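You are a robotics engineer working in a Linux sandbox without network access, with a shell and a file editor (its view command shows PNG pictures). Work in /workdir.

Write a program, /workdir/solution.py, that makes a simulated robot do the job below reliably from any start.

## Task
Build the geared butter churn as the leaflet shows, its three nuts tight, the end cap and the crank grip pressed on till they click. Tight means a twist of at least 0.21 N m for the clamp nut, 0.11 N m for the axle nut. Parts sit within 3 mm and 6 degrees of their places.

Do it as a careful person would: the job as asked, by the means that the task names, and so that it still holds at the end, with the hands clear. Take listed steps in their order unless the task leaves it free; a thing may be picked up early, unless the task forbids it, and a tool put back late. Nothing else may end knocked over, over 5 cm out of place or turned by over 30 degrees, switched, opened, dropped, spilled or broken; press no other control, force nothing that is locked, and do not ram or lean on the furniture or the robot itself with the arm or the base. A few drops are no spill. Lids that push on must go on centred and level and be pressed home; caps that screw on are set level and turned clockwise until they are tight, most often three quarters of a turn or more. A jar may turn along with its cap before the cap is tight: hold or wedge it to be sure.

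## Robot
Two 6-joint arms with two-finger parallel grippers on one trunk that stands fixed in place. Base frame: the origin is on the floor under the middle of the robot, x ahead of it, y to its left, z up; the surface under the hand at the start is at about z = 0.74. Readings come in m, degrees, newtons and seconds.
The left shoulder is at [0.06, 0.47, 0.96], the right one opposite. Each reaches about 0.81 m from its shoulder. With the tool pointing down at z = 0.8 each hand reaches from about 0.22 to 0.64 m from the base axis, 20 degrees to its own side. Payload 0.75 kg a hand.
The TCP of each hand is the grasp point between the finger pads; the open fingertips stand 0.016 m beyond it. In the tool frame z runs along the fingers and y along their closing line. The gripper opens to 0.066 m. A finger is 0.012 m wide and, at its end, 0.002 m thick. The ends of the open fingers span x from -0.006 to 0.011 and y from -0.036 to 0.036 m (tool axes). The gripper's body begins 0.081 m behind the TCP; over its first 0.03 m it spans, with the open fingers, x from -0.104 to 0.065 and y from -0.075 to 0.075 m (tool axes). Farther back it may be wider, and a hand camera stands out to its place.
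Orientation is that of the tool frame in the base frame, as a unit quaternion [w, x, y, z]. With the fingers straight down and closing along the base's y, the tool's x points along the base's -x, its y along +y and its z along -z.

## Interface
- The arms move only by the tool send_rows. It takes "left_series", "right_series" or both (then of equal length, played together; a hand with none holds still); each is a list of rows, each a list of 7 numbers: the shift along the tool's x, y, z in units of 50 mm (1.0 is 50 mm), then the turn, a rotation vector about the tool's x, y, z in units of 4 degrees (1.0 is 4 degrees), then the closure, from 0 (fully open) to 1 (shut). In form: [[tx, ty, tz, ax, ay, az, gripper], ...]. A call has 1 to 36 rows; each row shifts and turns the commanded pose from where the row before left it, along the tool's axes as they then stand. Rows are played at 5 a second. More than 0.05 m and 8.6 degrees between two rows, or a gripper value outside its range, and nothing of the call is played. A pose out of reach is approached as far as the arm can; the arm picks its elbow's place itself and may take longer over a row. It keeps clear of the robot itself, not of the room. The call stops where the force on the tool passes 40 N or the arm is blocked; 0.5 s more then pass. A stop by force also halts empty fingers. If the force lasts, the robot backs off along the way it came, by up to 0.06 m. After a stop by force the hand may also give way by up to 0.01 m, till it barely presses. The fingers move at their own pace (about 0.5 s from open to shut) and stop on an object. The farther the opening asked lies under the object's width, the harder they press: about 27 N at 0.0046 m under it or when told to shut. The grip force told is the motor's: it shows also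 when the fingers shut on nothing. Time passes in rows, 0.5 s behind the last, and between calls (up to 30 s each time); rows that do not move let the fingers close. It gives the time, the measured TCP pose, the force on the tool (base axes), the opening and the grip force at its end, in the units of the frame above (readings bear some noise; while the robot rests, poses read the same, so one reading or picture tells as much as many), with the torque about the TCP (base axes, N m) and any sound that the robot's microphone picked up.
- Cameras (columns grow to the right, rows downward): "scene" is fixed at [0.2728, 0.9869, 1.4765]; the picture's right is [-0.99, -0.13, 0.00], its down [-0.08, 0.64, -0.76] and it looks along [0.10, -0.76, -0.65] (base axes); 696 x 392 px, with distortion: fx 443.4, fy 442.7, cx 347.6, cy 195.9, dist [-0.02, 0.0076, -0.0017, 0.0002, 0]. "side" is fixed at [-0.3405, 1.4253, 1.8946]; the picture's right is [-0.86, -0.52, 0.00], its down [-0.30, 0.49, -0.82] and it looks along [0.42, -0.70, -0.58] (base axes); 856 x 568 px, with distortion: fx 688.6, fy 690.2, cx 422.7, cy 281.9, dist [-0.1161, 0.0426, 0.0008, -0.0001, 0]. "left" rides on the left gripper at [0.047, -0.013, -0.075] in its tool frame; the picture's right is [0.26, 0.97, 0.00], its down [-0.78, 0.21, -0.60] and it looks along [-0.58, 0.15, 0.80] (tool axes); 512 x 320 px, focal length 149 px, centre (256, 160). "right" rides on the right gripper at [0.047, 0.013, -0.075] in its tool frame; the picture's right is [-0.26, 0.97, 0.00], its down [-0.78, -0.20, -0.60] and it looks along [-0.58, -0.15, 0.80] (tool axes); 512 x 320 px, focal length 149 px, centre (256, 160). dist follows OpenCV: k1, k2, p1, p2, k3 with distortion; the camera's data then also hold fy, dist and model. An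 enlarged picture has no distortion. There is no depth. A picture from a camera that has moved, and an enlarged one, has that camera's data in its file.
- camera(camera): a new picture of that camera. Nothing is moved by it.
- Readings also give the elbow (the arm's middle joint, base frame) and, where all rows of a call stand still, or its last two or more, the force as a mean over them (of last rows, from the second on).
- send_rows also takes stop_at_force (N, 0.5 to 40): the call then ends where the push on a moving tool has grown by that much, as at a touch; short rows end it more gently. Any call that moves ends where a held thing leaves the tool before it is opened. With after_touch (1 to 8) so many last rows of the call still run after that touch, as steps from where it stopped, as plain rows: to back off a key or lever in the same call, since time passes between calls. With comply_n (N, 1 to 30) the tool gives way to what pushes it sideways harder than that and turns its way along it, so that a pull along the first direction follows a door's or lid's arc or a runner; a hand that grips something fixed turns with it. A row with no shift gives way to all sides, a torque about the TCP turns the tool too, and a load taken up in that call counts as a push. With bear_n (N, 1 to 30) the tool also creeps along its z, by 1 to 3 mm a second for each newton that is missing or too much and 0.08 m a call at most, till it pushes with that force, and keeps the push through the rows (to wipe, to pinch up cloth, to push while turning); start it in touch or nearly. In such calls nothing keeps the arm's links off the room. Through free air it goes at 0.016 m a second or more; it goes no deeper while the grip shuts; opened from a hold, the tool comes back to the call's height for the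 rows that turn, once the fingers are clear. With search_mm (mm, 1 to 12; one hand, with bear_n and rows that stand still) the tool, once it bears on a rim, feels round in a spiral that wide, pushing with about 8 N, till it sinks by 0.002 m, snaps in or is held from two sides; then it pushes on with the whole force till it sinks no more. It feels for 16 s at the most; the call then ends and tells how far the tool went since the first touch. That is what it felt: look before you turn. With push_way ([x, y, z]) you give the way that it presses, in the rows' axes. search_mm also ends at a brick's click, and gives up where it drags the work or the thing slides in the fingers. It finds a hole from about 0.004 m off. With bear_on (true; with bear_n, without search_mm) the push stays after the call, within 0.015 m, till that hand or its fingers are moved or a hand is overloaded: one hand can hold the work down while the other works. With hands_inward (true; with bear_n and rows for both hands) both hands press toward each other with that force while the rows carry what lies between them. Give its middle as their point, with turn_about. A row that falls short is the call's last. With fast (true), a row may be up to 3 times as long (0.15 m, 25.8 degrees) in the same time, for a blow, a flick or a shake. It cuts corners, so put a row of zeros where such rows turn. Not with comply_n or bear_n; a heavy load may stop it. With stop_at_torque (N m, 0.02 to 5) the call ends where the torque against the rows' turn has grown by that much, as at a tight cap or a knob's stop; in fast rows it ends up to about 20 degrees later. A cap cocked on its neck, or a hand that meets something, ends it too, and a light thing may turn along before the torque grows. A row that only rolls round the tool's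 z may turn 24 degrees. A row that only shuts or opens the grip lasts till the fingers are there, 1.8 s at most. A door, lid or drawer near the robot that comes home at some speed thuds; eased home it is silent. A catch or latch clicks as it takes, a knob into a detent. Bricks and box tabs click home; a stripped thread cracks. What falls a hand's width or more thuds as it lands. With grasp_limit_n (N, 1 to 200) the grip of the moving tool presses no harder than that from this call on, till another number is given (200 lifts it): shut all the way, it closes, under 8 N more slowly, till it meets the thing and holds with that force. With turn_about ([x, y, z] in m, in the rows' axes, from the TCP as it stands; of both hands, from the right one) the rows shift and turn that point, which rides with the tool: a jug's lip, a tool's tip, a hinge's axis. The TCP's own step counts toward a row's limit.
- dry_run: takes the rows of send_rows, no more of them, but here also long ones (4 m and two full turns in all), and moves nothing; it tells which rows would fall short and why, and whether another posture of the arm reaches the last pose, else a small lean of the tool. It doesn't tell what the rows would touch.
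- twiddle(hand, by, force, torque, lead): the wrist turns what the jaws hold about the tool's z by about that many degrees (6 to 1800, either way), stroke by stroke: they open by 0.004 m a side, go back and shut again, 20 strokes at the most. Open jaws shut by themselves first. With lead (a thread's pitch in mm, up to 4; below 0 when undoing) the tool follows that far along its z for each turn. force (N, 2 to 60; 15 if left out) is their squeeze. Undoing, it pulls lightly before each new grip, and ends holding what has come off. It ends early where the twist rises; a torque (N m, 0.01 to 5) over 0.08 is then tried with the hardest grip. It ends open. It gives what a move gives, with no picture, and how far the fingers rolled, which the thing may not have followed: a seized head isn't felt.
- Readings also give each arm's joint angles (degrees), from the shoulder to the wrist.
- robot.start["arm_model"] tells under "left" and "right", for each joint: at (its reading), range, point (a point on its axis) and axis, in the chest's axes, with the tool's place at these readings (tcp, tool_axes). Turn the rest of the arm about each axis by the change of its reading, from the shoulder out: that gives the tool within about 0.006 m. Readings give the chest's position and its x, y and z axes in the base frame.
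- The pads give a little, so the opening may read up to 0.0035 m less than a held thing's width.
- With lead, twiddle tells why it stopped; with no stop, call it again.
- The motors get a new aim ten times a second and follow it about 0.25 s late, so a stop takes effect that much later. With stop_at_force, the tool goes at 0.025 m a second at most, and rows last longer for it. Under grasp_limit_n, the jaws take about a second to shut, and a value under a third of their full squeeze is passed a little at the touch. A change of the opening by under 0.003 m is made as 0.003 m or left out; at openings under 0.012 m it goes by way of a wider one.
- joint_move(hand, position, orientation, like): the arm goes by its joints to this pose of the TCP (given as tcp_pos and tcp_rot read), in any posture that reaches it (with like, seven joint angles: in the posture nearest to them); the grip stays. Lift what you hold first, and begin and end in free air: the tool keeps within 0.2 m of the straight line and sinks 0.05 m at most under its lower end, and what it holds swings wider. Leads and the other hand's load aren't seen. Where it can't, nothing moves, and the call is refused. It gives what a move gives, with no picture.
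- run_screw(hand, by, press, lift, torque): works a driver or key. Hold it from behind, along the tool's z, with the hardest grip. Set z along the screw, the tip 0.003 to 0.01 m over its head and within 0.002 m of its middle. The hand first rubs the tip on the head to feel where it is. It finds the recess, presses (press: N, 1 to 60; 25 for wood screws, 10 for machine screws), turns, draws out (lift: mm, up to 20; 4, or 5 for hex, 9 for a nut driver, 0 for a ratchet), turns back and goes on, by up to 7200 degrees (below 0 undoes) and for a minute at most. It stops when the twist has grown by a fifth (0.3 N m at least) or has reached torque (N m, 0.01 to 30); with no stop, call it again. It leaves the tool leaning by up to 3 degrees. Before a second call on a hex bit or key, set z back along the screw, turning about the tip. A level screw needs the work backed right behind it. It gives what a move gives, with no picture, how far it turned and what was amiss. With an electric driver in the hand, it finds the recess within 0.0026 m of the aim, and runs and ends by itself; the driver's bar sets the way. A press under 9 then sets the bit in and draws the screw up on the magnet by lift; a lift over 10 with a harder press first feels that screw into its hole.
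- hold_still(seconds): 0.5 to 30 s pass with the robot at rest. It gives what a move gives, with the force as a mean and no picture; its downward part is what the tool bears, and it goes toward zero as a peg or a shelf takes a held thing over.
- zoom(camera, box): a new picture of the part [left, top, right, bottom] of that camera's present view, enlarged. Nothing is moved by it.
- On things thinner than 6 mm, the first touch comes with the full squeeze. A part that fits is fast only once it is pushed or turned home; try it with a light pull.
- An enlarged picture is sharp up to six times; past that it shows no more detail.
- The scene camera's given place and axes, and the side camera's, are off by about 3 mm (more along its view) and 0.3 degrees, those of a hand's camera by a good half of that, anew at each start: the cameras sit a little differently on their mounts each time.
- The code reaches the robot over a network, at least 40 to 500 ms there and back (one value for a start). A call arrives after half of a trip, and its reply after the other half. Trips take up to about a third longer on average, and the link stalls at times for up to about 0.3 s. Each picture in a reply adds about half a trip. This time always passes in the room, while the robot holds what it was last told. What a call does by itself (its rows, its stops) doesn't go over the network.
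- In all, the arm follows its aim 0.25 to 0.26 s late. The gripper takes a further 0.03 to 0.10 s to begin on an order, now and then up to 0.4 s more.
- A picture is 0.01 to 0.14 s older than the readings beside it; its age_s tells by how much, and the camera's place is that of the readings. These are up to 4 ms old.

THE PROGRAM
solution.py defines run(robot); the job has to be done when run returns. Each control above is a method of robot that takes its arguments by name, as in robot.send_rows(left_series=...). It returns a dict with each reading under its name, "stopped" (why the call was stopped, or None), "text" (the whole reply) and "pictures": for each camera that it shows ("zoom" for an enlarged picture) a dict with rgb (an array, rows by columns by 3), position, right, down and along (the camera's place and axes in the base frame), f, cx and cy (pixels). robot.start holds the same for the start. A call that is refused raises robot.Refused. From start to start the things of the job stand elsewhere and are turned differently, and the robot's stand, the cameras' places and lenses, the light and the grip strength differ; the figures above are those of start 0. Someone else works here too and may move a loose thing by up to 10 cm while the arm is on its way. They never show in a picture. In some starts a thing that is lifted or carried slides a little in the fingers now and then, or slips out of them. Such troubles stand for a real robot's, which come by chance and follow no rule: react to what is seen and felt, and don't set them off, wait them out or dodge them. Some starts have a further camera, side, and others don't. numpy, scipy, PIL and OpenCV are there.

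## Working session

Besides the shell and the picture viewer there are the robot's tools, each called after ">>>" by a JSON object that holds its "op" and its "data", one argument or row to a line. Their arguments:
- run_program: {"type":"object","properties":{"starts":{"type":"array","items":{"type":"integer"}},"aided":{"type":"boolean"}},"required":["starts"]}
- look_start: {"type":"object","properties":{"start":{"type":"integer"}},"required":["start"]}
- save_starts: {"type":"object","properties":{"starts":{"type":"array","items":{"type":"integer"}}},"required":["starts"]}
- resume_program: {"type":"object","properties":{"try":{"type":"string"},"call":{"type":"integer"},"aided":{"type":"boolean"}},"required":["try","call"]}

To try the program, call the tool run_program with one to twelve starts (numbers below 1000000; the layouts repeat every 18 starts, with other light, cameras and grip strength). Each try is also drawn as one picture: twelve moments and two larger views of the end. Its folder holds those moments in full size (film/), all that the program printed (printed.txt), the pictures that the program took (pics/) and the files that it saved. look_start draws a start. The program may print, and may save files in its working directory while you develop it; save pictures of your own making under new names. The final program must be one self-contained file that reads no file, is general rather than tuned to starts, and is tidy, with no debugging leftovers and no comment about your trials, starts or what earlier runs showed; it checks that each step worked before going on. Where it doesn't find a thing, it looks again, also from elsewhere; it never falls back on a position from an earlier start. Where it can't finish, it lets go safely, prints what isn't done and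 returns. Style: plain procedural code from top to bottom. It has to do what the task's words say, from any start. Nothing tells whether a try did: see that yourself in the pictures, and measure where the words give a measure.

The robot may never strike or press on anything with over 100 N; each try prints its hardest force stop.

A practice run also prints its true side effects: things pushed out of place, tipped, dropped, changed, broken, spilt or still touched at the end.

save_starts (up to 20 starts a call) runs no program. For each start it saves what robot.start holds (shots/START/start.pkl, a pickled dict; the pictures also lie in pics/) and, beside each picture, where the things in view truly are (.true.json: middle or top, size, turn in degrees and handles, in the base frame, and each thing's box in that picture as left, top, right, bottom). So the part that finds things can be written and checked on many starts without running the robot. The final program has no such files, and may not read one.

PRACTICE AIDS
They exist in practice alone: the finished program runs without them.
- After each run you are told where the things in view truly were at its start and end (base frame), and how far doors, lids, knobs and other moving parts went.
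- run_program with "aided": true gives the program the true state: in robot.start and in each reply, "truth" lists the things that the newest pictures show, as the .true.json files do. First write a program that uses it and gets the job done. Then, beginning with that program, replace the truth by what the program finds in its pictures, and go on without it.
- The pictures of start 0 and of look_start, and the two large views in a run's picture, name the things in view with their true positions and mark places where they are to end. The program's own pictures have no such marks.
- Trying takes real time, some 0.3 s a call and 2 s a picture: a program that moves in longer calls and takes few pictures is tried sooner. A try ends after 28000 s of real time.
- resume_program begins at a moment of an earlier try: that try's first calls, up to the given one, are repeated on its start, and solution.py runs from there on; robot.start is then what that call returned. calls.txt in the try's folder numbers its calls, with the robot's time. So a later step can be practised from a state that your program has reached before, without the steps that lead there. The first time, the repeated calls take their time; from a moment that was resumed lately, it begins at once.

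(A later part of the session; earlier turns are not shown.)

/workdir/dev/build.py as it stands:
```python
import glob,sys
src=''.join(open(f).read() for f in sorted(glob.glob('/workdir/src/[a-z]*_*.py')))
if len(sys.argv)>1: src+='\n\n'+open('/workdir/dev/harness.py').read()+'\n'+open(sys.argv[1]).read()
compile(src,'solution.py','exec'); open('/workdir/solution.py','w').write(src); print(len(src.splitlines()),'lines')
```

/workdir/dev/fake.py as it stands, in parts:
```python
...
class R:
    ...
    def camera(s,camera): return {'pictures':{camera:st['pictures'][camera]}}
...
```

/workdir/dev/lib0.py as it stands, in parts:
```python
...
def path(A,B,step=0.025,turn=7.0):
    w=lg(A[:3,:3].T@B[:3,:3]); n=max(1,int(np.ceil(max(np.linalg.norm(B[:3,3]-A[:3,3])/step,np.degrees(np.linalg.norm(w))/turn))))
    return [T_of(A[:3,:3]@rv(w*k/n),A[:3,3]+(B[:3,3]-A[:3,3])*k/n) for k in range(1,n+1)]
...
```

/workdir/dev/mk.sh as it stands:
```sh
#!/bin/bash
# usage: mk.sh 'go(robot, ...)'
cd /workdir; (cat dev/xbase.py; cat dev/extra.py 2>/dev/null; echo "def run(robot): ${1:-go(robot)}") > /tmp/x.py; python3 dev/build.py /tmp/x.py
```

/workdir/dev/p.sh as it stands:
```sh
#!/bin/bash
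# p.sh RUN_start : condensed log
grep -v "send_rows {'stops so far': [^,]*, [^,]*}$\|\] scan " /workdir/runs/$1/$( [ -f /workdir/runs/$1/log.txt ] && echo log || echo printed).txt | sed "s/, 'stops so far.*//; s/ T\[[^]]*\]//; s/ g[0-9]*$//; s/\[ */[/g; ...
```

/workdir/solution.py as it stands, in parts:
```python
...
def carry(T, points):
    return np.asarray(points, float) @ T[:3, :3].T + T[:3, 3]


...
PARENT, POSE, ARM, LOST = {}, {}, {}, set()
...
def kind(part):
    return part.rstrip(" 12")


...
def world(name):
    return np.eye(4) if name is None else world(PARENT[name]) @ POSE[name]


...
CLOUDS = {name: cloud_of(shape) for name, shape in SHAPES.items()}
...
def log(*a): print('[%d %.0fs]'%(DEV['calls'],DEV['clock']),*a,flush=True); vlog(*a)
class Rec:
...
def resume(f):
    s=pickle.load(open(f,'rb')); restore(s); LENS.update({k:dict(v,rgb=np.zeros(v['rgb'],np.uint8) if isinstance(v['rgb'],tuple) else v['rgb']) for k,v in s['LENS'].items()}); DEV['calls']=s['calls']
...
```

```bash
cd /workdir; dev/p.sh 041_start80 180 | tail -22; dev/p.sh 041_start70 180 | grep -B6 -A8 "left the tool" | head -40
```

```text
[889 1034s] bear 17 z 926.0 F[0.4, 0.4, 18.8] w14.9
[893 1037s] seated end cap [-0.1 0.2 2.1] 0.0 deg err [-1. -7. -1.] yaw -16/-85 tilt 0/0
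[899 1044s] bear 8 z 932.5 F[0.1, 1.2, 11.1] w0.0
[900 1046s] bear 13 z 932.4 F[1.2, -0.4, 18.9] w0.0
[901 1047s] send_rows {'heard': 'snap'}
[901 1047s] bear 18 z 931.4 F[3.0, -2.0, 22.9] w0.0
[905 1051s] seated end cap [-0.1 0.1 2.1] 0.0 deg err [-1. -7. 1.] yaw -16/-85 tilt 0/0
[906 1051s] STEP 11 large gear real 1428
[922 1070s] took left large gear tilt 19 in hand [-1.1 0. -1.9 -0.2 -0.6 -0.2] w21.1
[948 1093s] lower large gear from 40.0 [0.8 0.1 -0.4 -0.1 -0.2 0.1] F[0.9, 0.0, 2.1] w21.1
[952 1097s] seated large gear [0.1 -0.3 -0.3] 0.3 deg err [0. -7. -2.] yaw 22/23 tilt 0/0
[952 1097s] STEP 12 axle nut real 1482
[966 1117s] took right axle nut tilt 0 in hand [0.9 0. 1.2 0.1 -0.4 0.3] w23.0
Setback: the axle nut isn't where it was set down
[975 1130s] RECOVER
Setback: the axle nut isn't to be seen
[1222 1410s] RECOVER
Setback: the axle nut isn't to be seen
[1467 1671s] RECOVER
Setback: the axle nut isn't to be seen
Not done: the axle nut on and tight
Not done: the crank grip clicked on
[165 234s] STEP 2 paddle real 300
[180 253s] took left paddle tilt 1 in hand [-0. 1. -0.3 -0.5 0.1 -0.3] w6.7
[207 287s] lower paddle from 40.0 [1.3 0. 1. -0.1 -0.2 0.1] F[1.9, -2.0, 5.5] w6.7
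[211 291s] seated paddle [0.4 -0. 0.1] 0.2 deg err [14. 14. -3.] yaw 37/-52 tilt 0/0
[211 291s] STEP 3 seal ring real 353
[223 308s] took left seal ring tilt 1 in hand [0.2 0.3 1.1 0.3 -0.1 0.3] w7.9
[224 311s] send_rows {'stopped': 'stopped in row 4 (left hand): the held thing left the tool; the commanded p'}
Setback: stopped in row 4 (left hand): the held thing left the tool; the commanded pose is now the measured one
[224 311s] RECOVER
[243 335s] took left seal ring tilt 0 in hand [1.3 0.2 1.1 -0. -0. -0.2] w8.7
[258 352s] lower seal ring from 8.0 [-0.4 0. 0.6 0.1 -0.1 0. ] F[-7.8, 4.4, 4.4] w8.7
[262 356s] seated seal ring [-0.2 -0.1 0.3] 0.3 deg err [15. 14. -2.] yaw -23/-95 tilt 0/0
[262 356s] STEP 4 gear plate real 409
[276 383s] took right gear plate tilt 10 in hand [0.1 -0.3 1.1 0.4 0.9 -0.2] w21.1
[284 399s] set down gear plate [2. -0.8 0. -0. -0. -0.2] [422. 19.] err [-1. 19. 1.] yaw 155/155 tilt 0/0
[300 427s] took left gear plate tilt 9 in hand [0.3 0.2 -1.2 -0.4 -0.4 0. ] w21.1
```

```bash
cd /workdir; dev/p.sh 041_start74 180 | awk '/STEP 3/{f=1} f{print} /STEP 5/{exit}' | head -40; awk '/STEP 12 /{f=1} f{print; n++} n>45{exit}' runs/041_start80/v.txt | sed 's/  */ /g' | cut -c1-150
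```

```text
[184 310s] STEP 3 seal ring real 352
[196 331s] took left seal ring tilt 0 in hand [1. 0. 0.9 -0.4 -0. -0.6] w8.8
[213 356s] lower seal ring from 8.0 [0.2 0.1 0.5 -0.2 0.3 -0.1] F[-2.4, 1.6, 5.2] w8.8
[217 361s] seated seal ring [0.1 0.2 0.4] 0.1 deg err [-4. 1. -2.] yaw -34/-122 tilt 0/0
[217 361s] STEP 4 gear plate real 405
[233 389s] took left gear plate tilt 29 in hand [-0.1 0.1 -0.5 0. 0.1 -0. ] w21.0
[242 409s] set down gear plate [1.7 -0.4 -0. 0. -0. -0.2] [382. 400.] err [-6. -0. 0.] yaw -179/-179 tilt 0/0
[256 434s] took left gear plate tilt 1 in hand [0.1 0.3 0.5 0. -0.2 0.1] w21.2
[275 467s] lower gear plate from 19.0 [-1.1 0.4 0.6 -0.8 0.8 0.8] F[0.4, 3.3, 6.4] w21.2
[279 472s] seated gear plate [-0.7 0.6 2.6] 2.9 deg err [-7. 2. -2.] yaw 86/86 tilt 3/3
Setback: the gear plate doesn't sit as it should
[279 472s] RECOVER
[293 495s] took left gear plate tilt 3 in hand [1.2 -0.5 0.4 1.3 1.5 0.2] w21.2
[312 523s] lower gear plate from 19.0 [0.3 -0.2 0.9 0.1 -0.1 -0. ] F[-2.5, 2.1, 3.8] w21.2
[316 528s] seated gear plate [-0.2 -0.7 2.3] 3.1 deg err [-7. 1. -3.] yaw 86/86 tilt 3/3
[316 528s] STEP 5 clamp nut 1 real 589
[952 1097s] STEP 12 axle nut real 1482
[956 1107s] o224 right axle nut m0.52 n1338 z4.8 d [-7.5 -4.3 1. -0.1 0.1 -3. ] s14
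[956 1107s] wide m0.52 [-7.4 -4.3 0.8 0. -0. -0.8]
[958 1109s] o225 right axle nut m0.53 n1313 z4.4 d [ 0.2 -0.7 -0. 0.1 -0. 0.2] s3
[966 1117s] o226 right axle nut m0.57 n1411 z4.4 d [-0.4 0.4 0.1 0.1 -0.5 -0.3] s0
[966 1117s] took right axle nut tilt 0 in hand [ 0.9 0. 1.2 0.1 -0.4 0.3] w23.0
[968 1122s] o227 right axle nut m0.43 n1464 z4.5 d [-0.1 0. -0.4 -0.3 0. 1.2] s7
[968 1122s] wide m0.56 [ 0.1 0.1 -1.2 -1.2 0.4 1.5]
[975 1130s] o228 right axle nut m0.23 n1194 z4.5 d [ 4.3 0.7 -1.1 -0. 0. -0. ] s2
[975 1130s] RECOVER
[980 1137s] identify scene axle nut [621. -72.] False 16 14 12 16 20 18 16 17 17 12 9 9 16 18 15 17 15 14 12 9
[981 1137s] identify scene axle nut [ 669. -192.] False 11 12 13 15 18 14 11 15 14 9 8 10 15 16 11 12 12 13 10 9
[982 1137s] identify scene axle nut [ 681. -225.] False 11 12 12 16 17 16 12 15 15 10 11 12 15 16 15 11 14 13 10 10
[983 1137s] identify scene axle nut [ 660. -168.] False 13 13 12 14 18 14 13 18 15 12 9 11 16 16 12 12 14 15 10 10
[983 1137s] scan scene missing ['axle nut']
[985 1137s] identify side axle nut [321. 18.] False 24 22 17 22 26 31 32 19 26 23 19 18 30 31 31 30 20 25 28 23
[986 1137s] identify side axle nut [303. 414.] False 25 23 28 18 19 18 21 22 20 24 25 23 32 19 19 18 22 22 23 23
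[987 1137s] identify side axle nut [231. 417.] False 15 15 27 21 19 20 14 14 15 15 27 17 20 22 21 18 18 17 17 25
[988 1137s] identify side axle nut [306. 438.] False 25 24 27 27 19 18 22 22 22 22 26 22 34 20 20 24 25 19 27 22
[988 1137s] scan side missing ['axle nut']
[992 1157s] o229 left stand m0.66 n2029 z3.5 d [ 0.4 -0.4 -0.5 0. -0. -0. ] s1
[993 1157s] o230 left gear plate m0.68 n1001 z4.9 d [ 0.2 0.1 0.1 0. 0. -0.2] s4
[994 1157s] o231 left seal ring m0.95 n155 z5.8 d [ 0.3 -0.1 0.2 0. 0.1 -0. ] s1
[995 1157s] o232 left large gear m0.68 n3398 z5.7 d [-0.6 0.3 0.5 0.1 -0. 0.3] s4
[996 1157s] o233 left paddle m0.54 n548 z4.9 d [ 0.3 0.1 0.2 -0. -0.1 -0.6] s8
[997 1157s] o234 left bush m0.09 n48 z6.0 d [ 0. 0. -0. -0. 0. -0.] s0
[998 1157s] o235 left end cap m0.91 n145 z6.0 d [-0. 0.8 -0.6 -0.1 0.1 -0.1] s11
[999 1157s] o236 left clamp nut 1 m0.70 n736 z6.0 d [-0.2 0.2 -0.2 -0.1 -0.1 0.1] s3
[1000 1157s] o237 left clamp nut 2 m0.69 n799 z6.0 d [-0.5 0.1 -1.7 -0. -0.1 -0.1] s10
[1001 1157s] o238 left crank grip m0.72 n435 z6.0 d [ 0.5 0.7 -0.9 0.1 0. -0. ] s5
[1002 1157s] o239 left small gear m0.69 n956 z6.0 d [ 0.4 -0.1 0.6 0.1 0.1 0. ] s28
[1003 1157s] o240 left jar m0.68 n665 z4.1 d [-0.1 0. -0.1 0. -0. -0.1] s1
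[1005 1157s] identify left axle nut [357. 738.] False 14 9 19 13 13 14 14 15 14 12 11 22 17 9 12 13 13 8 6 9
[1006 1157s] identify left axle nut [615. 735.] False 12 9 10 9 8 12 14 13 6 5 6 10 6 10 12 13 7 4 5 6
[1007 1157s] identify left axle nut [549. 735.] False 18 13 16 15 18 17 21 19 12 8 9 17 15 16 16 21 18 9 5 9
[1008 1157s] identify left axle nut [408. -96.] False 21 19 11 12 19 24 21 17 17 22 14 13 8 12 10 15 21 17 20 24
[1008 1157s] scan left missing ['axle nut']
[1010 1157s] identify scene axle nut [621. -69.] False 20 12 11 15 21 18 14 17 17 11 10 11 16 18 14 14 16 16 10 7
[1011 1157s] identify scene axle nut [ 666. -186.] False 11 13 13 14 18 13 12 14 14 9 8 11 15 16 12 9 13 14 10 8
[1012 1157s] identify scene axle nut [ 675. -210.] False 12 13 10 14 17 15 9 13 13 9 8 11 15 15 13 12 13 13 10 9
[1013 1157s] identify scene axle nut [192. 567.] False 14 12 14 12 14 10 17 16 7 9 15 17 17 9 11 15 16 7 7 13
[1013 1157s] scan scene missing ['axle nut']
[1015 1157s] identify side axle nut [321. 18.] False 25 16 19 20 29 28 18 19 23 26 26 17 30 32 33 31 19 27 28 19
[1016 1157s] identify side axle nut [ 243. -324.] False 18 14 8 18 19 19 18 21 21 20 19 12 13 20 19 22 19 22 21 15
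[1017 1157s] identify side axle nut [ 312. -483.] False 20 18 18 14 24 21 21 20 17 20 21 20 12 13 23 23 19 21 23 24
[1018 1157s] identify side axle nut [ 441. -453.] False 20 19 16 19 18 18 18 19 13 16 17 14 14 16 17 21 16 16 13 13
```

```bash
cd /workdir; cat dev/ov.py; rm -f /tmp/a.png; python3 dev/ov.py 041_start80 226 227 228; grep -a "identify" runs/041_start80/v.txt | awk '/\[(9[89]|1[0-2])[0-9]+ /' | grep -a "\[ *3[12][0-9]\. *[1-4][0-9]\.\]" | sed 's/  */ /g' | head -14 | cut -c1-140; ls runs/041_start80/pics | tail -3; cat runs/041_start80/calls.txt | sed -n '968,977p' | cut -c1-220
```

```text
import sys; sys.path.insert(0,'/workdir/dev')
import os,glob,numpy as np
from PIL import Image
from lib0 import sheet
d=glob.glob('/workdir/runs/%s*'%sys.argv[1])[0]
ims=[np.array(Image.open('%s/o%03d.jpg'%(d,int(k))).resize((512,320))) for k in sys.argv[2:]]
if os.path.exists('/tmp/a.png'): os.remove('/tmp/a.png')
sheet(ims,'/tmp/a.png',3 if len(ims)>4 else 2)
[985 1137s] identify side axle nut [321. 18.] False 24 22 17 22 26 31 32 19 26 23 19 18 30 31 31 30 20 25 28 23
[1015 1157s] identify side axle nut [321. 18.] False 25 16 19 20 29 28 18 19 23 26 26 17 30 32 33 31 19 27 28 19
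[1035 1189s] identify right axle nut [321. 24.] False 23 22 14 29 30 28 19 21 17 17 12 16 33 23 21 22 22 22 17 19
[1045 1189s] identify side axle nut [321. 18.] False 24 19 19 23 27 31 21 20 21 26 15 17 28 30 30 30 18 24 27 22
[1075 1221s] identify side axle nut [321. 18.] False 25 22 18 24 29 31 32 19 22 26 17 14 30 32 32 30 18 28 29 24
[1092 1247s] identify side axle nut [321. 18.] False 26 17 19 20 30 30 19 20 20 22 19 14 31 31 33 30 18 25 28 19
[1128 1292s] identify side axle nut [321. 18.] False 23 16 17 19 28 30 20 18 20 23 26 17 29 31 32 29 16 25 29 20
[1151 1320s] identify side axle nut [321. 18.] False 25 21 19 21 29 31 21 18 21 24 16 17 29 30 31 30 20 24 28 20
[1171 1347s] identify left axle nut [321. 24.] False 26 22 49 49 14 16 21 29 29 44 46 45 17 16 26 20 25 25 49 50
[1181 1347s] identify side axle nut [321. 18.] False 26 18 19 20 28 30 32 19 21 25 23 19 29 31 31 30 19 28 28 20
[1201 1379s] identify right axle nut [321. 24.] False 28 26 34 33 24 14 20 19 20 16 20 24 33 16 14 19 21 18 16 33
[1211 1379s] identify side axle nut [321. 18.] False 24 20 17 21 26 33 34 22 20 26 17 18 29 30 31 31 19 28 27 22
[1231 1418s] identify side axle nut [321. 18.] False 25 16 17 22 29 31 32 20 22 23 16 14 30 31 32 30 19 27 28 22
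[1259 1433s] identify side axle nut [321. 18.] False 26 20 17 21 30 32 21 19 23 23 16 16 30 31 32 31 20 25 28 23
992_zoom.png
993_zoom.json
993_zoom.png
968 1122.3 s zoom
969 1123.7 s send_rows
970 1124.7 s send_rows
971 1125.7 s send_rows
972 1126.7 s send_rows
973 1127.9 s send_rows
974 1129.5 s send_rows
975 1129.7 s zoom
976 1131.2 s send_rows
977 1132.4 s send_rows
```

View /tmp/a.png

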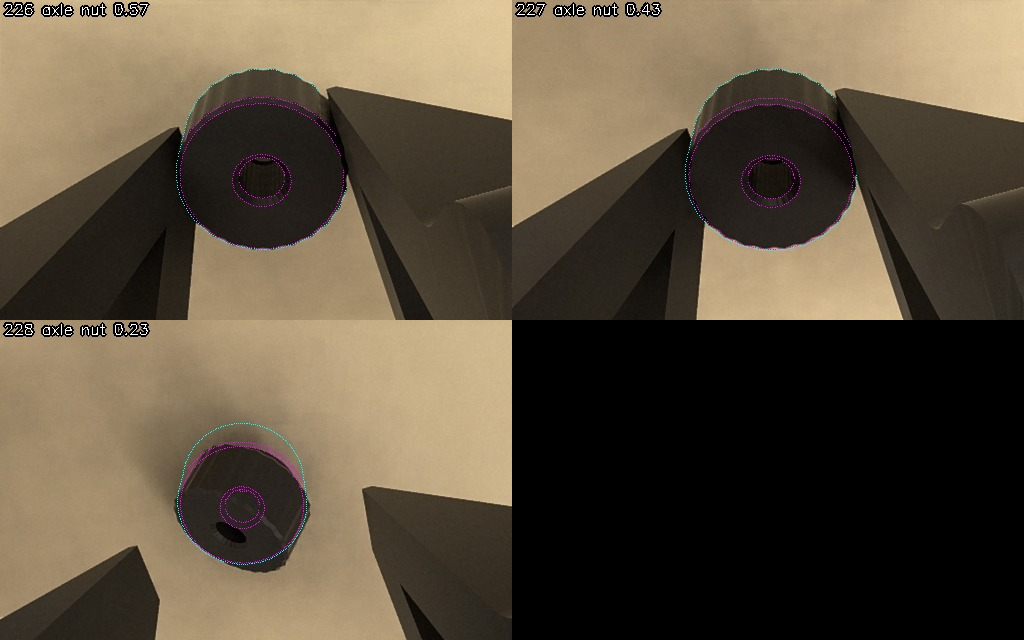

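```bash
cd /workdir; sed -n '/^def knob/,/^$/p' src/b_shapes.py; grep -n "knob(" src/b_shapes.py; sed -n '/^SHAPES/,/^}/p' src/b_shapes.py; ls runs/041_start80 | grep -v "^o[0-9]" ; ls runs/041_start80/film | head -20; python3 - <<'E'
import pickle,numpy as np
import glob
for f in sorted(glob.glob('/workdir/runs/041_start80/cp/9[67]*.pkl')): print(f)
E
```

```text
def knob(radius, collar, collar_top, bore, colour):
    """A nut or bush: a round body on a narrower collar, bored through."""
    return lathe([(bore, 0), (collar, 0), (collar, collar_top), (radius - 0.6, collar_top), (radius, collar_top + 0.6),
                  (radius, 15.4), (radius - 0.6, 16), (bore + 0.9, 16), (bore, 15.1), (bore, 0), (collar, 0)], colour, crease=40)

66:def knob(radius, collar, collar_top, bore, colour):
145:    "clamp nut": knob(13.7, 8, 4, 4.2, BRASS),
146:    "bush": knob(11.9, 8, 6, 4.3, GREEN),
150:    "axle nut": knob(12.3, 7.5, 4, 3.3, BLACK),
SHAPES = {
    "stand": stand_shape(),
    "jar": jar_shape(),
    "paddle": paddle_shape(),
    "seal ring": lathe([(42.45, 0), (44.8, 0), (46.3, 2), (46.3, 7.9), (52, 7.9), (52, 11.8), (43.9, 11.8), (42.45, 10.2),
                        (42.45, 0), (44.8, 0)], ORANGE, sides=64, crease=45),
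    "gear plate": plate_shape(),
    "clamp nut": knob(13.7, 8, 4, 4.2, BRASS),
    "bush": knob(11.9, 8, 6, 4.3, GREEN),
    "small gear": small_gear_shape(),
    "end cap": lathe([(0, 0), (7.45, 0), (7.85, 0.4), (7.85, 13), (4.9, 15), (0, 15)], RED, crease=60),
    "large gear": large_gear_shape(),
    "axle nut": knob(12.3, 7.5, 4, 3.3, BLACK),
    "crank grip": lathe([(0, 0), (8.7, 0), (9.5, 0.8), (9.5, 20), (11.5, 36), (10.4, 44.3), (5.2, 48), (0, 48)],
                        WOOD, sides=32, crease=70),
    "leaflet": leaflet_shape(),
}
calls.txt
cp
film
film.png
log.txt
pics
printed.txt
solution.py
v.txt
00_0s.png
01_102s.png
02_258s.png
03_505s.png
04_856s.png
05_1198s.png
06_1418s.png
07_1538s.png
08_1647s.png
09_1737s.png
10_1844s.png
11_1988s.png
/workdir/runs/041_start80/cp/963.pkl
/workdir/runs/041_start80/cp/966.pkl
/workdir/runs/041_start80/cp/972.pkl
/workdir/runs/041_start80/cp/975.pkl
/workdir/runs/041_start80/cp/976.pkl
```

View /workdir/runs/041_start80/film.png

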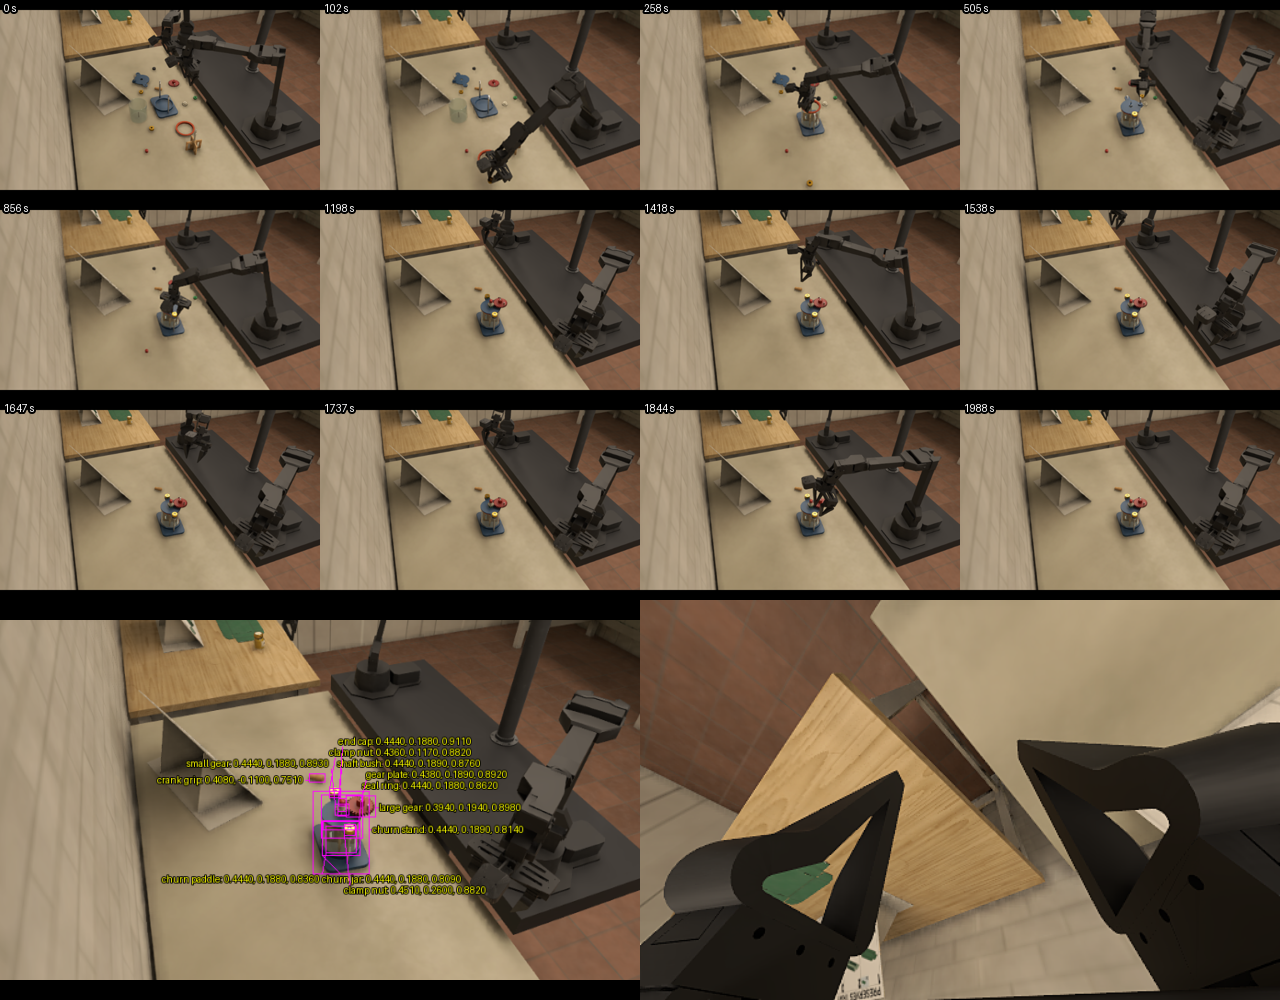

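```bash
cd /workdir; awk '/\[2(6[6-9]|7[0-9]) |\[3(0[5-9]|1[0-9]) /' runs/041_start74/v.txt | sed 's/  */ /g' | cut -c1-140 | head -40; echo; awk '/\[(33[0-9]|34[0-9]|35[0-9]|44[7-9]|45[0-9]|46[0-5]) /' runs/041_start74/v.txt | grep -a "gear plate\|stand" | sed 's/  */ /g' | cut -c1-140 | head -20;  grep -ah "seated gear plate" runs/03[89]_*/log.txt runs/041*/log.txt | sed 's/.*plate \[//; s/deg err.*yaw//; s/  */ /g' | awk '$4>0.7 || $3>0.9' | head -20
```

```text
[274 464s] wriggle 6 sank 1.2 [0.2 0.8 1.7] F[-3.6, 4.5, 0.5] T[-0.07, -0.26, -0.23] w21.2 g33
[275 467s] wriggle 11 sank 1.1 [0.3 1.2 0.6] F[0.4, 3.3, 6.4] T[0.03, -0.37, -0.11] w21.2 g33
[275 467s] lower gear plate from 19.0 [-1.1 0.4 0.6 -0.8 0.8 0.8] F[0.4, 3.3, 6.4] T[0.03, -0.37, -0.11] w21.2 g33
[279 472s] o104 left gear plate m0.62 n1374 z1.5 d [-0.8 -0.8 2.6 -1.3 -1.2 -0.4] s24
[279 472s] wide m0.68 [-0.7 -0.9 2.8 -2.6 -1.4 -0.9]
[279 472s] seated gear plate [-0.7 0.6 2.6] 2.9 deg err [-7. 2. -2.] yaw 86/86 tilt 3/3
[279 472s] truth gear plate [0.436, 0.189, 0.895] yaw 86.0 tilt 3 [0.858, 0.932]
[279 472s] RECOVER
[309 519s] wriggle 6 sank 6.5 [ 1.4 1.6 11.5] F[-0.6, 1.2, -2.2] T[-0.13, -0.04, -0.1] w21.2 g33
[312 523s] lower gear plate from 19.0 [ 0.3 -0.2 0.9 0.1 -0.1 -0. ] F[-2.5, 2.1, 3.8] T[0.0, -0.06, 0.01] w21.2 g33
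[316 528s] o114 left gear plate m0.63 n1382 z1.5 d [ 0.6 -0.1 2.9 -0.5 -2. 0.5] s30
[316 528s] wide m0.69 [ 0.8 -0.2 2.5 -0.9 -3. 0.1]
[316 528s] seated gear plate [-0.2 -0.7 2.3] 3.1 deg err [-7. 1. -3.] yaw 86/86 tilt 3/3
[316 528s] truth gear plate [0.437, 0.189, 0.895] yaw 86.0 tilt 3 [0.859, 0.931]
[316 528s] STEP 5 clamp nut 1 real 589
[319 538s] o115 left clamp nut 1 m0.53 n1438 z4.7 d [-0. 0.8 0.2 0. 0. -0. ] s0

[333 559s] o119 left gear plate m0.68 n1270 z2.0 d [-0.2 -1.3 2.5 -0.3 0.1 -0.2] s6
[334 559s] o120 left stand m0.81 n841 z2.5 d [-0.2 0.5 0.2 0.2 -0.1 -0.1] s3
[338 564s] o122 left gear plate m0.59 n1803 z1.9 d [ 0.3 -0. -0.6 0.1 0. 0.2] s3
[339 564s] o123 left stand m0.84 n997 z2.5 d [-0.2 -0.2 0.2 0. 0.1 0.1] s2
[449 752s] o140 left gear plate m0.55 n1002 z1.8 d [-0.7 0.1 -2.4 -0.1 0.3 -0.2] s8
[450 752s] o141 left stand m0.65 n414 z1.8 d [ 0.8 -0.4 -0. -0.1 -0.3 0.1] s2
[454 758s] o143 left gear plate m0.45 n1343 z1.9 d [-0.2 0.4 -1. -0.1 0.1 -0.1] s4
[455 758s] o144 left stand m0.79 n643 z1.9 d [-0.4 0.3 0.1 0.1 0.1 0.1] s1
[464 773s] o146 left gear plate m0.47 n1260 z1.8 d [-1. 0.5 -0.9 -0.1 0.1 -0.2] s11
[465 773s] o147 left stand m0.77 n638 z1.8 d [-0.5 0.2 0.1 0. 0.2 -0.1] s3
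-0. 0. 2.6] 2.3 deg err [-1. -4. -1.] yaw 91/91 tilt 2/3
 0. 0.3 -0. ] 0.1 deg err [-1. -4. -2.] yaw 91/91 tilt 0/0
 3.8 0.9 18.2] 21.0 deg err [-6. 13. -4.] yaw 12/11 tilt 21/21
-0.2 0.3 -0. ] 0.1 deg err [-5. 13. -2.] yaw 6/6 tilt 0/0
-0.1 -0.2 0. ] 0.1 deg err [ 0. -3. -2.] yaw 127/127 tilt 0/0
-0. 0.1 1.7] 2.7 deg err [ -6. -12. -2.] yaw 100/101 tilt 3/2
0.3 0.6 0. ] 0.1 deg err [ 2. 3. -2.] yaw 107/106 tilt 0/0
-0.6 -0.1 0. ] 0.1 deg err [-1. -4. -2.] yaw 128/128 tilt 0/0
-0.1 0.3 -0. ] 0.1 deg err [-2. -3. -2.] yaw 101/101 tilt 0/0
-0.7 0.6 2.6] 2.9 deg err [-7. 2. -2.] yaw 86/86 tilt 3/3
-0.2 -0.7 2.3] 3.1 deg err [-7. 1. -3.] yaw 86/86 tilt 3/3
-0.3 -0.3 0. ] 0.1 deg err [-4. -4. -2.] yaw 98/98 tilt 0/0
-0.3 -0.3 3.3] 2.7 deg err [-3. -5. -2.] yaw 90/90 tilt 3/3
```

```bash
cd /workdir; python3 - <<'E'
import sys,pickle,numpy as np
np.set_printoptions(suppress=True,precision=1,linewidth=200)
sys.argv=['x']
import importlib.util
sp=importlib.util.spec_from_file_location('s','/workdir/solution.py'); s=importlib.util.module_from_spec(sp); sp.loader.exec_module(s)
for k in (966,972,975):
    s.resume('/workdir/runs/041_start80/cp/%d.pkl'%k)
    print(k,'hand',s.world('right')[:3,3]*1e3,'z axis',s.world('right')[:3,2]*100,'nut',s.world('axle nut')[:3,3]*1e3,s.world('axle nut')[:3,2]*100,'q',s.ARM['right']['joints'],'aim-q',s.ARM['right']['aim']-s.ARM['right']['joints'],'bias',s.ARM['right']['bias'],s.ARM['right']['opening'])
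E
cat > dev/extra.py <<'E'
def probe(robot):
    robot=Rec(robot)
    print([t for t in robot.start.get('truth',[]) if 'axle' in t['name']])
    resume('/workdir/runs/041_start80/cp/975.pkl')
    r=robot.camera(camera='right'); print([t for t in r.get('truth',[]) if 'axle' in t['name']])
E
dev/mk.sh 'probe(robot)'
```

```text
966 hand [ 358.72 -344.4   781.03] z axis [  -0.05    0.27 -100.  ] nut [ 357.07 -345.2   759.31] [ -0.68  -0.51 100.  ] q [ 25.94  18.65 125.9   -3.9   33.67  -4.09] aim-q [-0.55 -0.71 -0.22 -1.41  0.19  0.77] bias [-0.52 -0.11  0.14 -1.2   0.04  0.7 ] 0.023
972 hand [322.41  21.49 767.31] z axis [  0.01   1.89 -99.98] nut [321.85  20.33 744.36] [  0.16  -0.58 100.  ] q [64.87 55.14 57.97 -3.58 64.12 -6.3 ] aim-q [-0.18 -1.02  0.59  0.2  -0.67 -0.08] bias [-0.18 -1.08  0.59  0.33 -0.42 -0.15] 0.0229
975 hand [322.93  22.14 797.68] z axis [  0.41   1.85 -99.98] nut [322.59  20.81 740.  ] [  0.  -0. 100.] q [64.93 52.51 57.   -3.83 67.63 -6.36] aim-q [-0.24 -1.71  0.4   0.26 -0.58 -0.07] bias [-0.18 -1.08  0.59  0.33 -0.42 -0.15] 0.0349
2357 lines
```

>>> {"op": "resume_program", "data": {
  "try": "041_start80",
  "call": 975,
  "aided": true
}}

```text
start 80: the program ran to its end; ended at 1130 s after 1 calls; force stops 0; side effects: none; picture: runs/042_start80/film.png
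truly, at the start (base frame, m): churn stand middle [0.43, 0.05, 0.814], turned -90.0 degrees; churn jar middle [0.596, 0.087, 0.795], turned 86.0 degrees; churn paddle middle [0.397, 0.39, 0.816], turned -7.0 degrees; seal ring middle [0.382, 0.256, 0.746], turned -65.0 degrees; gear plate middle [0.491, -0.242, 0.771], turned -85.0 degrees; shaft bush middle [0.221, 0.048, 0.748], turned -40.0 degrees; small gear middle [0.303, 0.075, 0.749], turned 32.0 degrees; large gear middle [0.289, -0.139, 0.754], turned -10.0 degrees; clamp nut middle [0.555, 0.197, 0.748], turned -23.0 degrees; clamp nut middle [0.523, -0.118, 0.748], turned -108.0 degrees; axle nut middle [0.362, -0.34, 0.748], turned -46.0 degrees; end cap middle [0.624, 0.328, 0.747], turned -70.0 degrees; crank grip middle [0.408, -0.11, 0.751], turned -41.0 degrees
truly, at the end (base frame, m): churn stand middle [0.444, 0.189, 0.814], turned -96.0 degrees; churn jar middle [0.444, 0.188, 0.809], turned 99.0 degrees; churn paddle middle [0.444, 0.188, 0.836], turned -26.0 degrees; seal ring middle [0.444, 0.188, 0.862], turned -65.0 degrees; gear plate middle [0.438, 0.189, 0.892], turned 84.0 degrees; shaft bush middle [0.444, 0.189, 0.876], turned 127.0 degrees; small gear middle [0.444, 0.188, 0.893], turned 64.0 degrees; large gear middle [0.394, 0.194, 0.898], turned 23.0 degrees; clamp nut middle [0.451, 0.26, 0.882], turned -49.0 degrees; clamp nut middle [0.436, 0.117, 0.882], turned -161.0 degrees; axle nut middle [0.321, 0.03, 0.75], turned -13.0 degrees; end cap middle [0.444, 0.188, 0.911], turned -85.0 degrees; crank grip middle [0.408, -0.11, 0.751], turned -41.0 degrees
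[{'name': 'axle nut', 'centre': [0.321, 0.03, 0.75], 'size': [0.025, 0.024, 0.016], 'yaw': -13.0, 'tilt': 39, 'foot_top_z': [0.734, 0.767]}]
[{'name': 'axle nut', 'centre': [0.321, 0.03, 0.75], 'size': [0.025, 0.024, 0.016], 'yaw': -13.0, 'tilt': 39, 'foot_top_z': [0.734, 0.767]}]
```

```bash
cd /workdir; rm -f dev/extra.py; cat > /tmp/sd.py <<'E'
import sys,pickle,re,glob,os,numpy as np
import importlib.util
sp=importlib.util.spec_from_file_location('s','/workdir/solution.py'); s=importlib.util.module_from_spec(sp); sp.loader.exec_module(s)
out=[]
for d in sorted(glob.glob('/workdir/runs/0[34][189]_start*')):
    if not os.path.exists(d+'/log.txt'): continue
    for l in open(d+'/log.txt'):
        m=re.match(r'\[(\d+) \S+ set down (.*?) \[.*err \[\s*\S+\s+\S+\s+(\S+?)\s*\]',l)
        if m and os.path.exists(d+'/cp/%d.pkl'%(int(m[1])-3)):
            s.resume(d+'/cp/%d.pkl'%(int(m[1])-3)); p=m[2]
            if s.PARENT[p] in s.HANDS:
                out.append((s.carry(s.world(p),s.CLOUDS[s.kind(p)])[:,2].min()*1e3-740,p,s.PARENT[p],d[-2:]))
h=np.array([o[0] for o in out]); print(len(h),np.percentile(h,[0,5,25,50,75,90,95,100]).round(1))
print([(round(o[0],1),)+o[1:] for o in sorted(out)[-10:]]); print([(round(o[0],1),)+o[1:] for o in sorted(out)[:5]])
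E
python3 /tmp/sd.py
```

```text
289 [-8.1 -3.1 -0.7 -0.1  0.6  1.7  3.1 12. ]
[(np.float64(3.3), 'clamp nut 1', 'left', '58'), (np.float64(3.3), 'clamp nut 1', 'right', '46'), (np.float64(3.4), 'crank grip', 'right', '58'), (np.float64(3.6), 'small gear', 'left', '70'), (np.float64(3.7), 'crank grip', 'right', '52'), (np.float64(3.9), 'crank grip', 'right', '73'), (np.float64(3.9), 'large gear', 'right', '58'), (np.float64(4.0), 'axle nut', 'right', '47'), (np.float64(4.1), 'crank grip', 'right', '61'), (np.float64(12.0), 'jar', 'left', '61')]
[(np.float64(-8.1), 'bush', 'left', '50'), (np.float64(-7.3), 'gear plate', 'right', '47'), (np.float64(-4.9), 'clamp nut 2', 'left', '57'), (np.float64(-4.2), 'gear plate', 'right', '80'), (np.float64(-4.1), 'gear plate', 'right', '62')]
```

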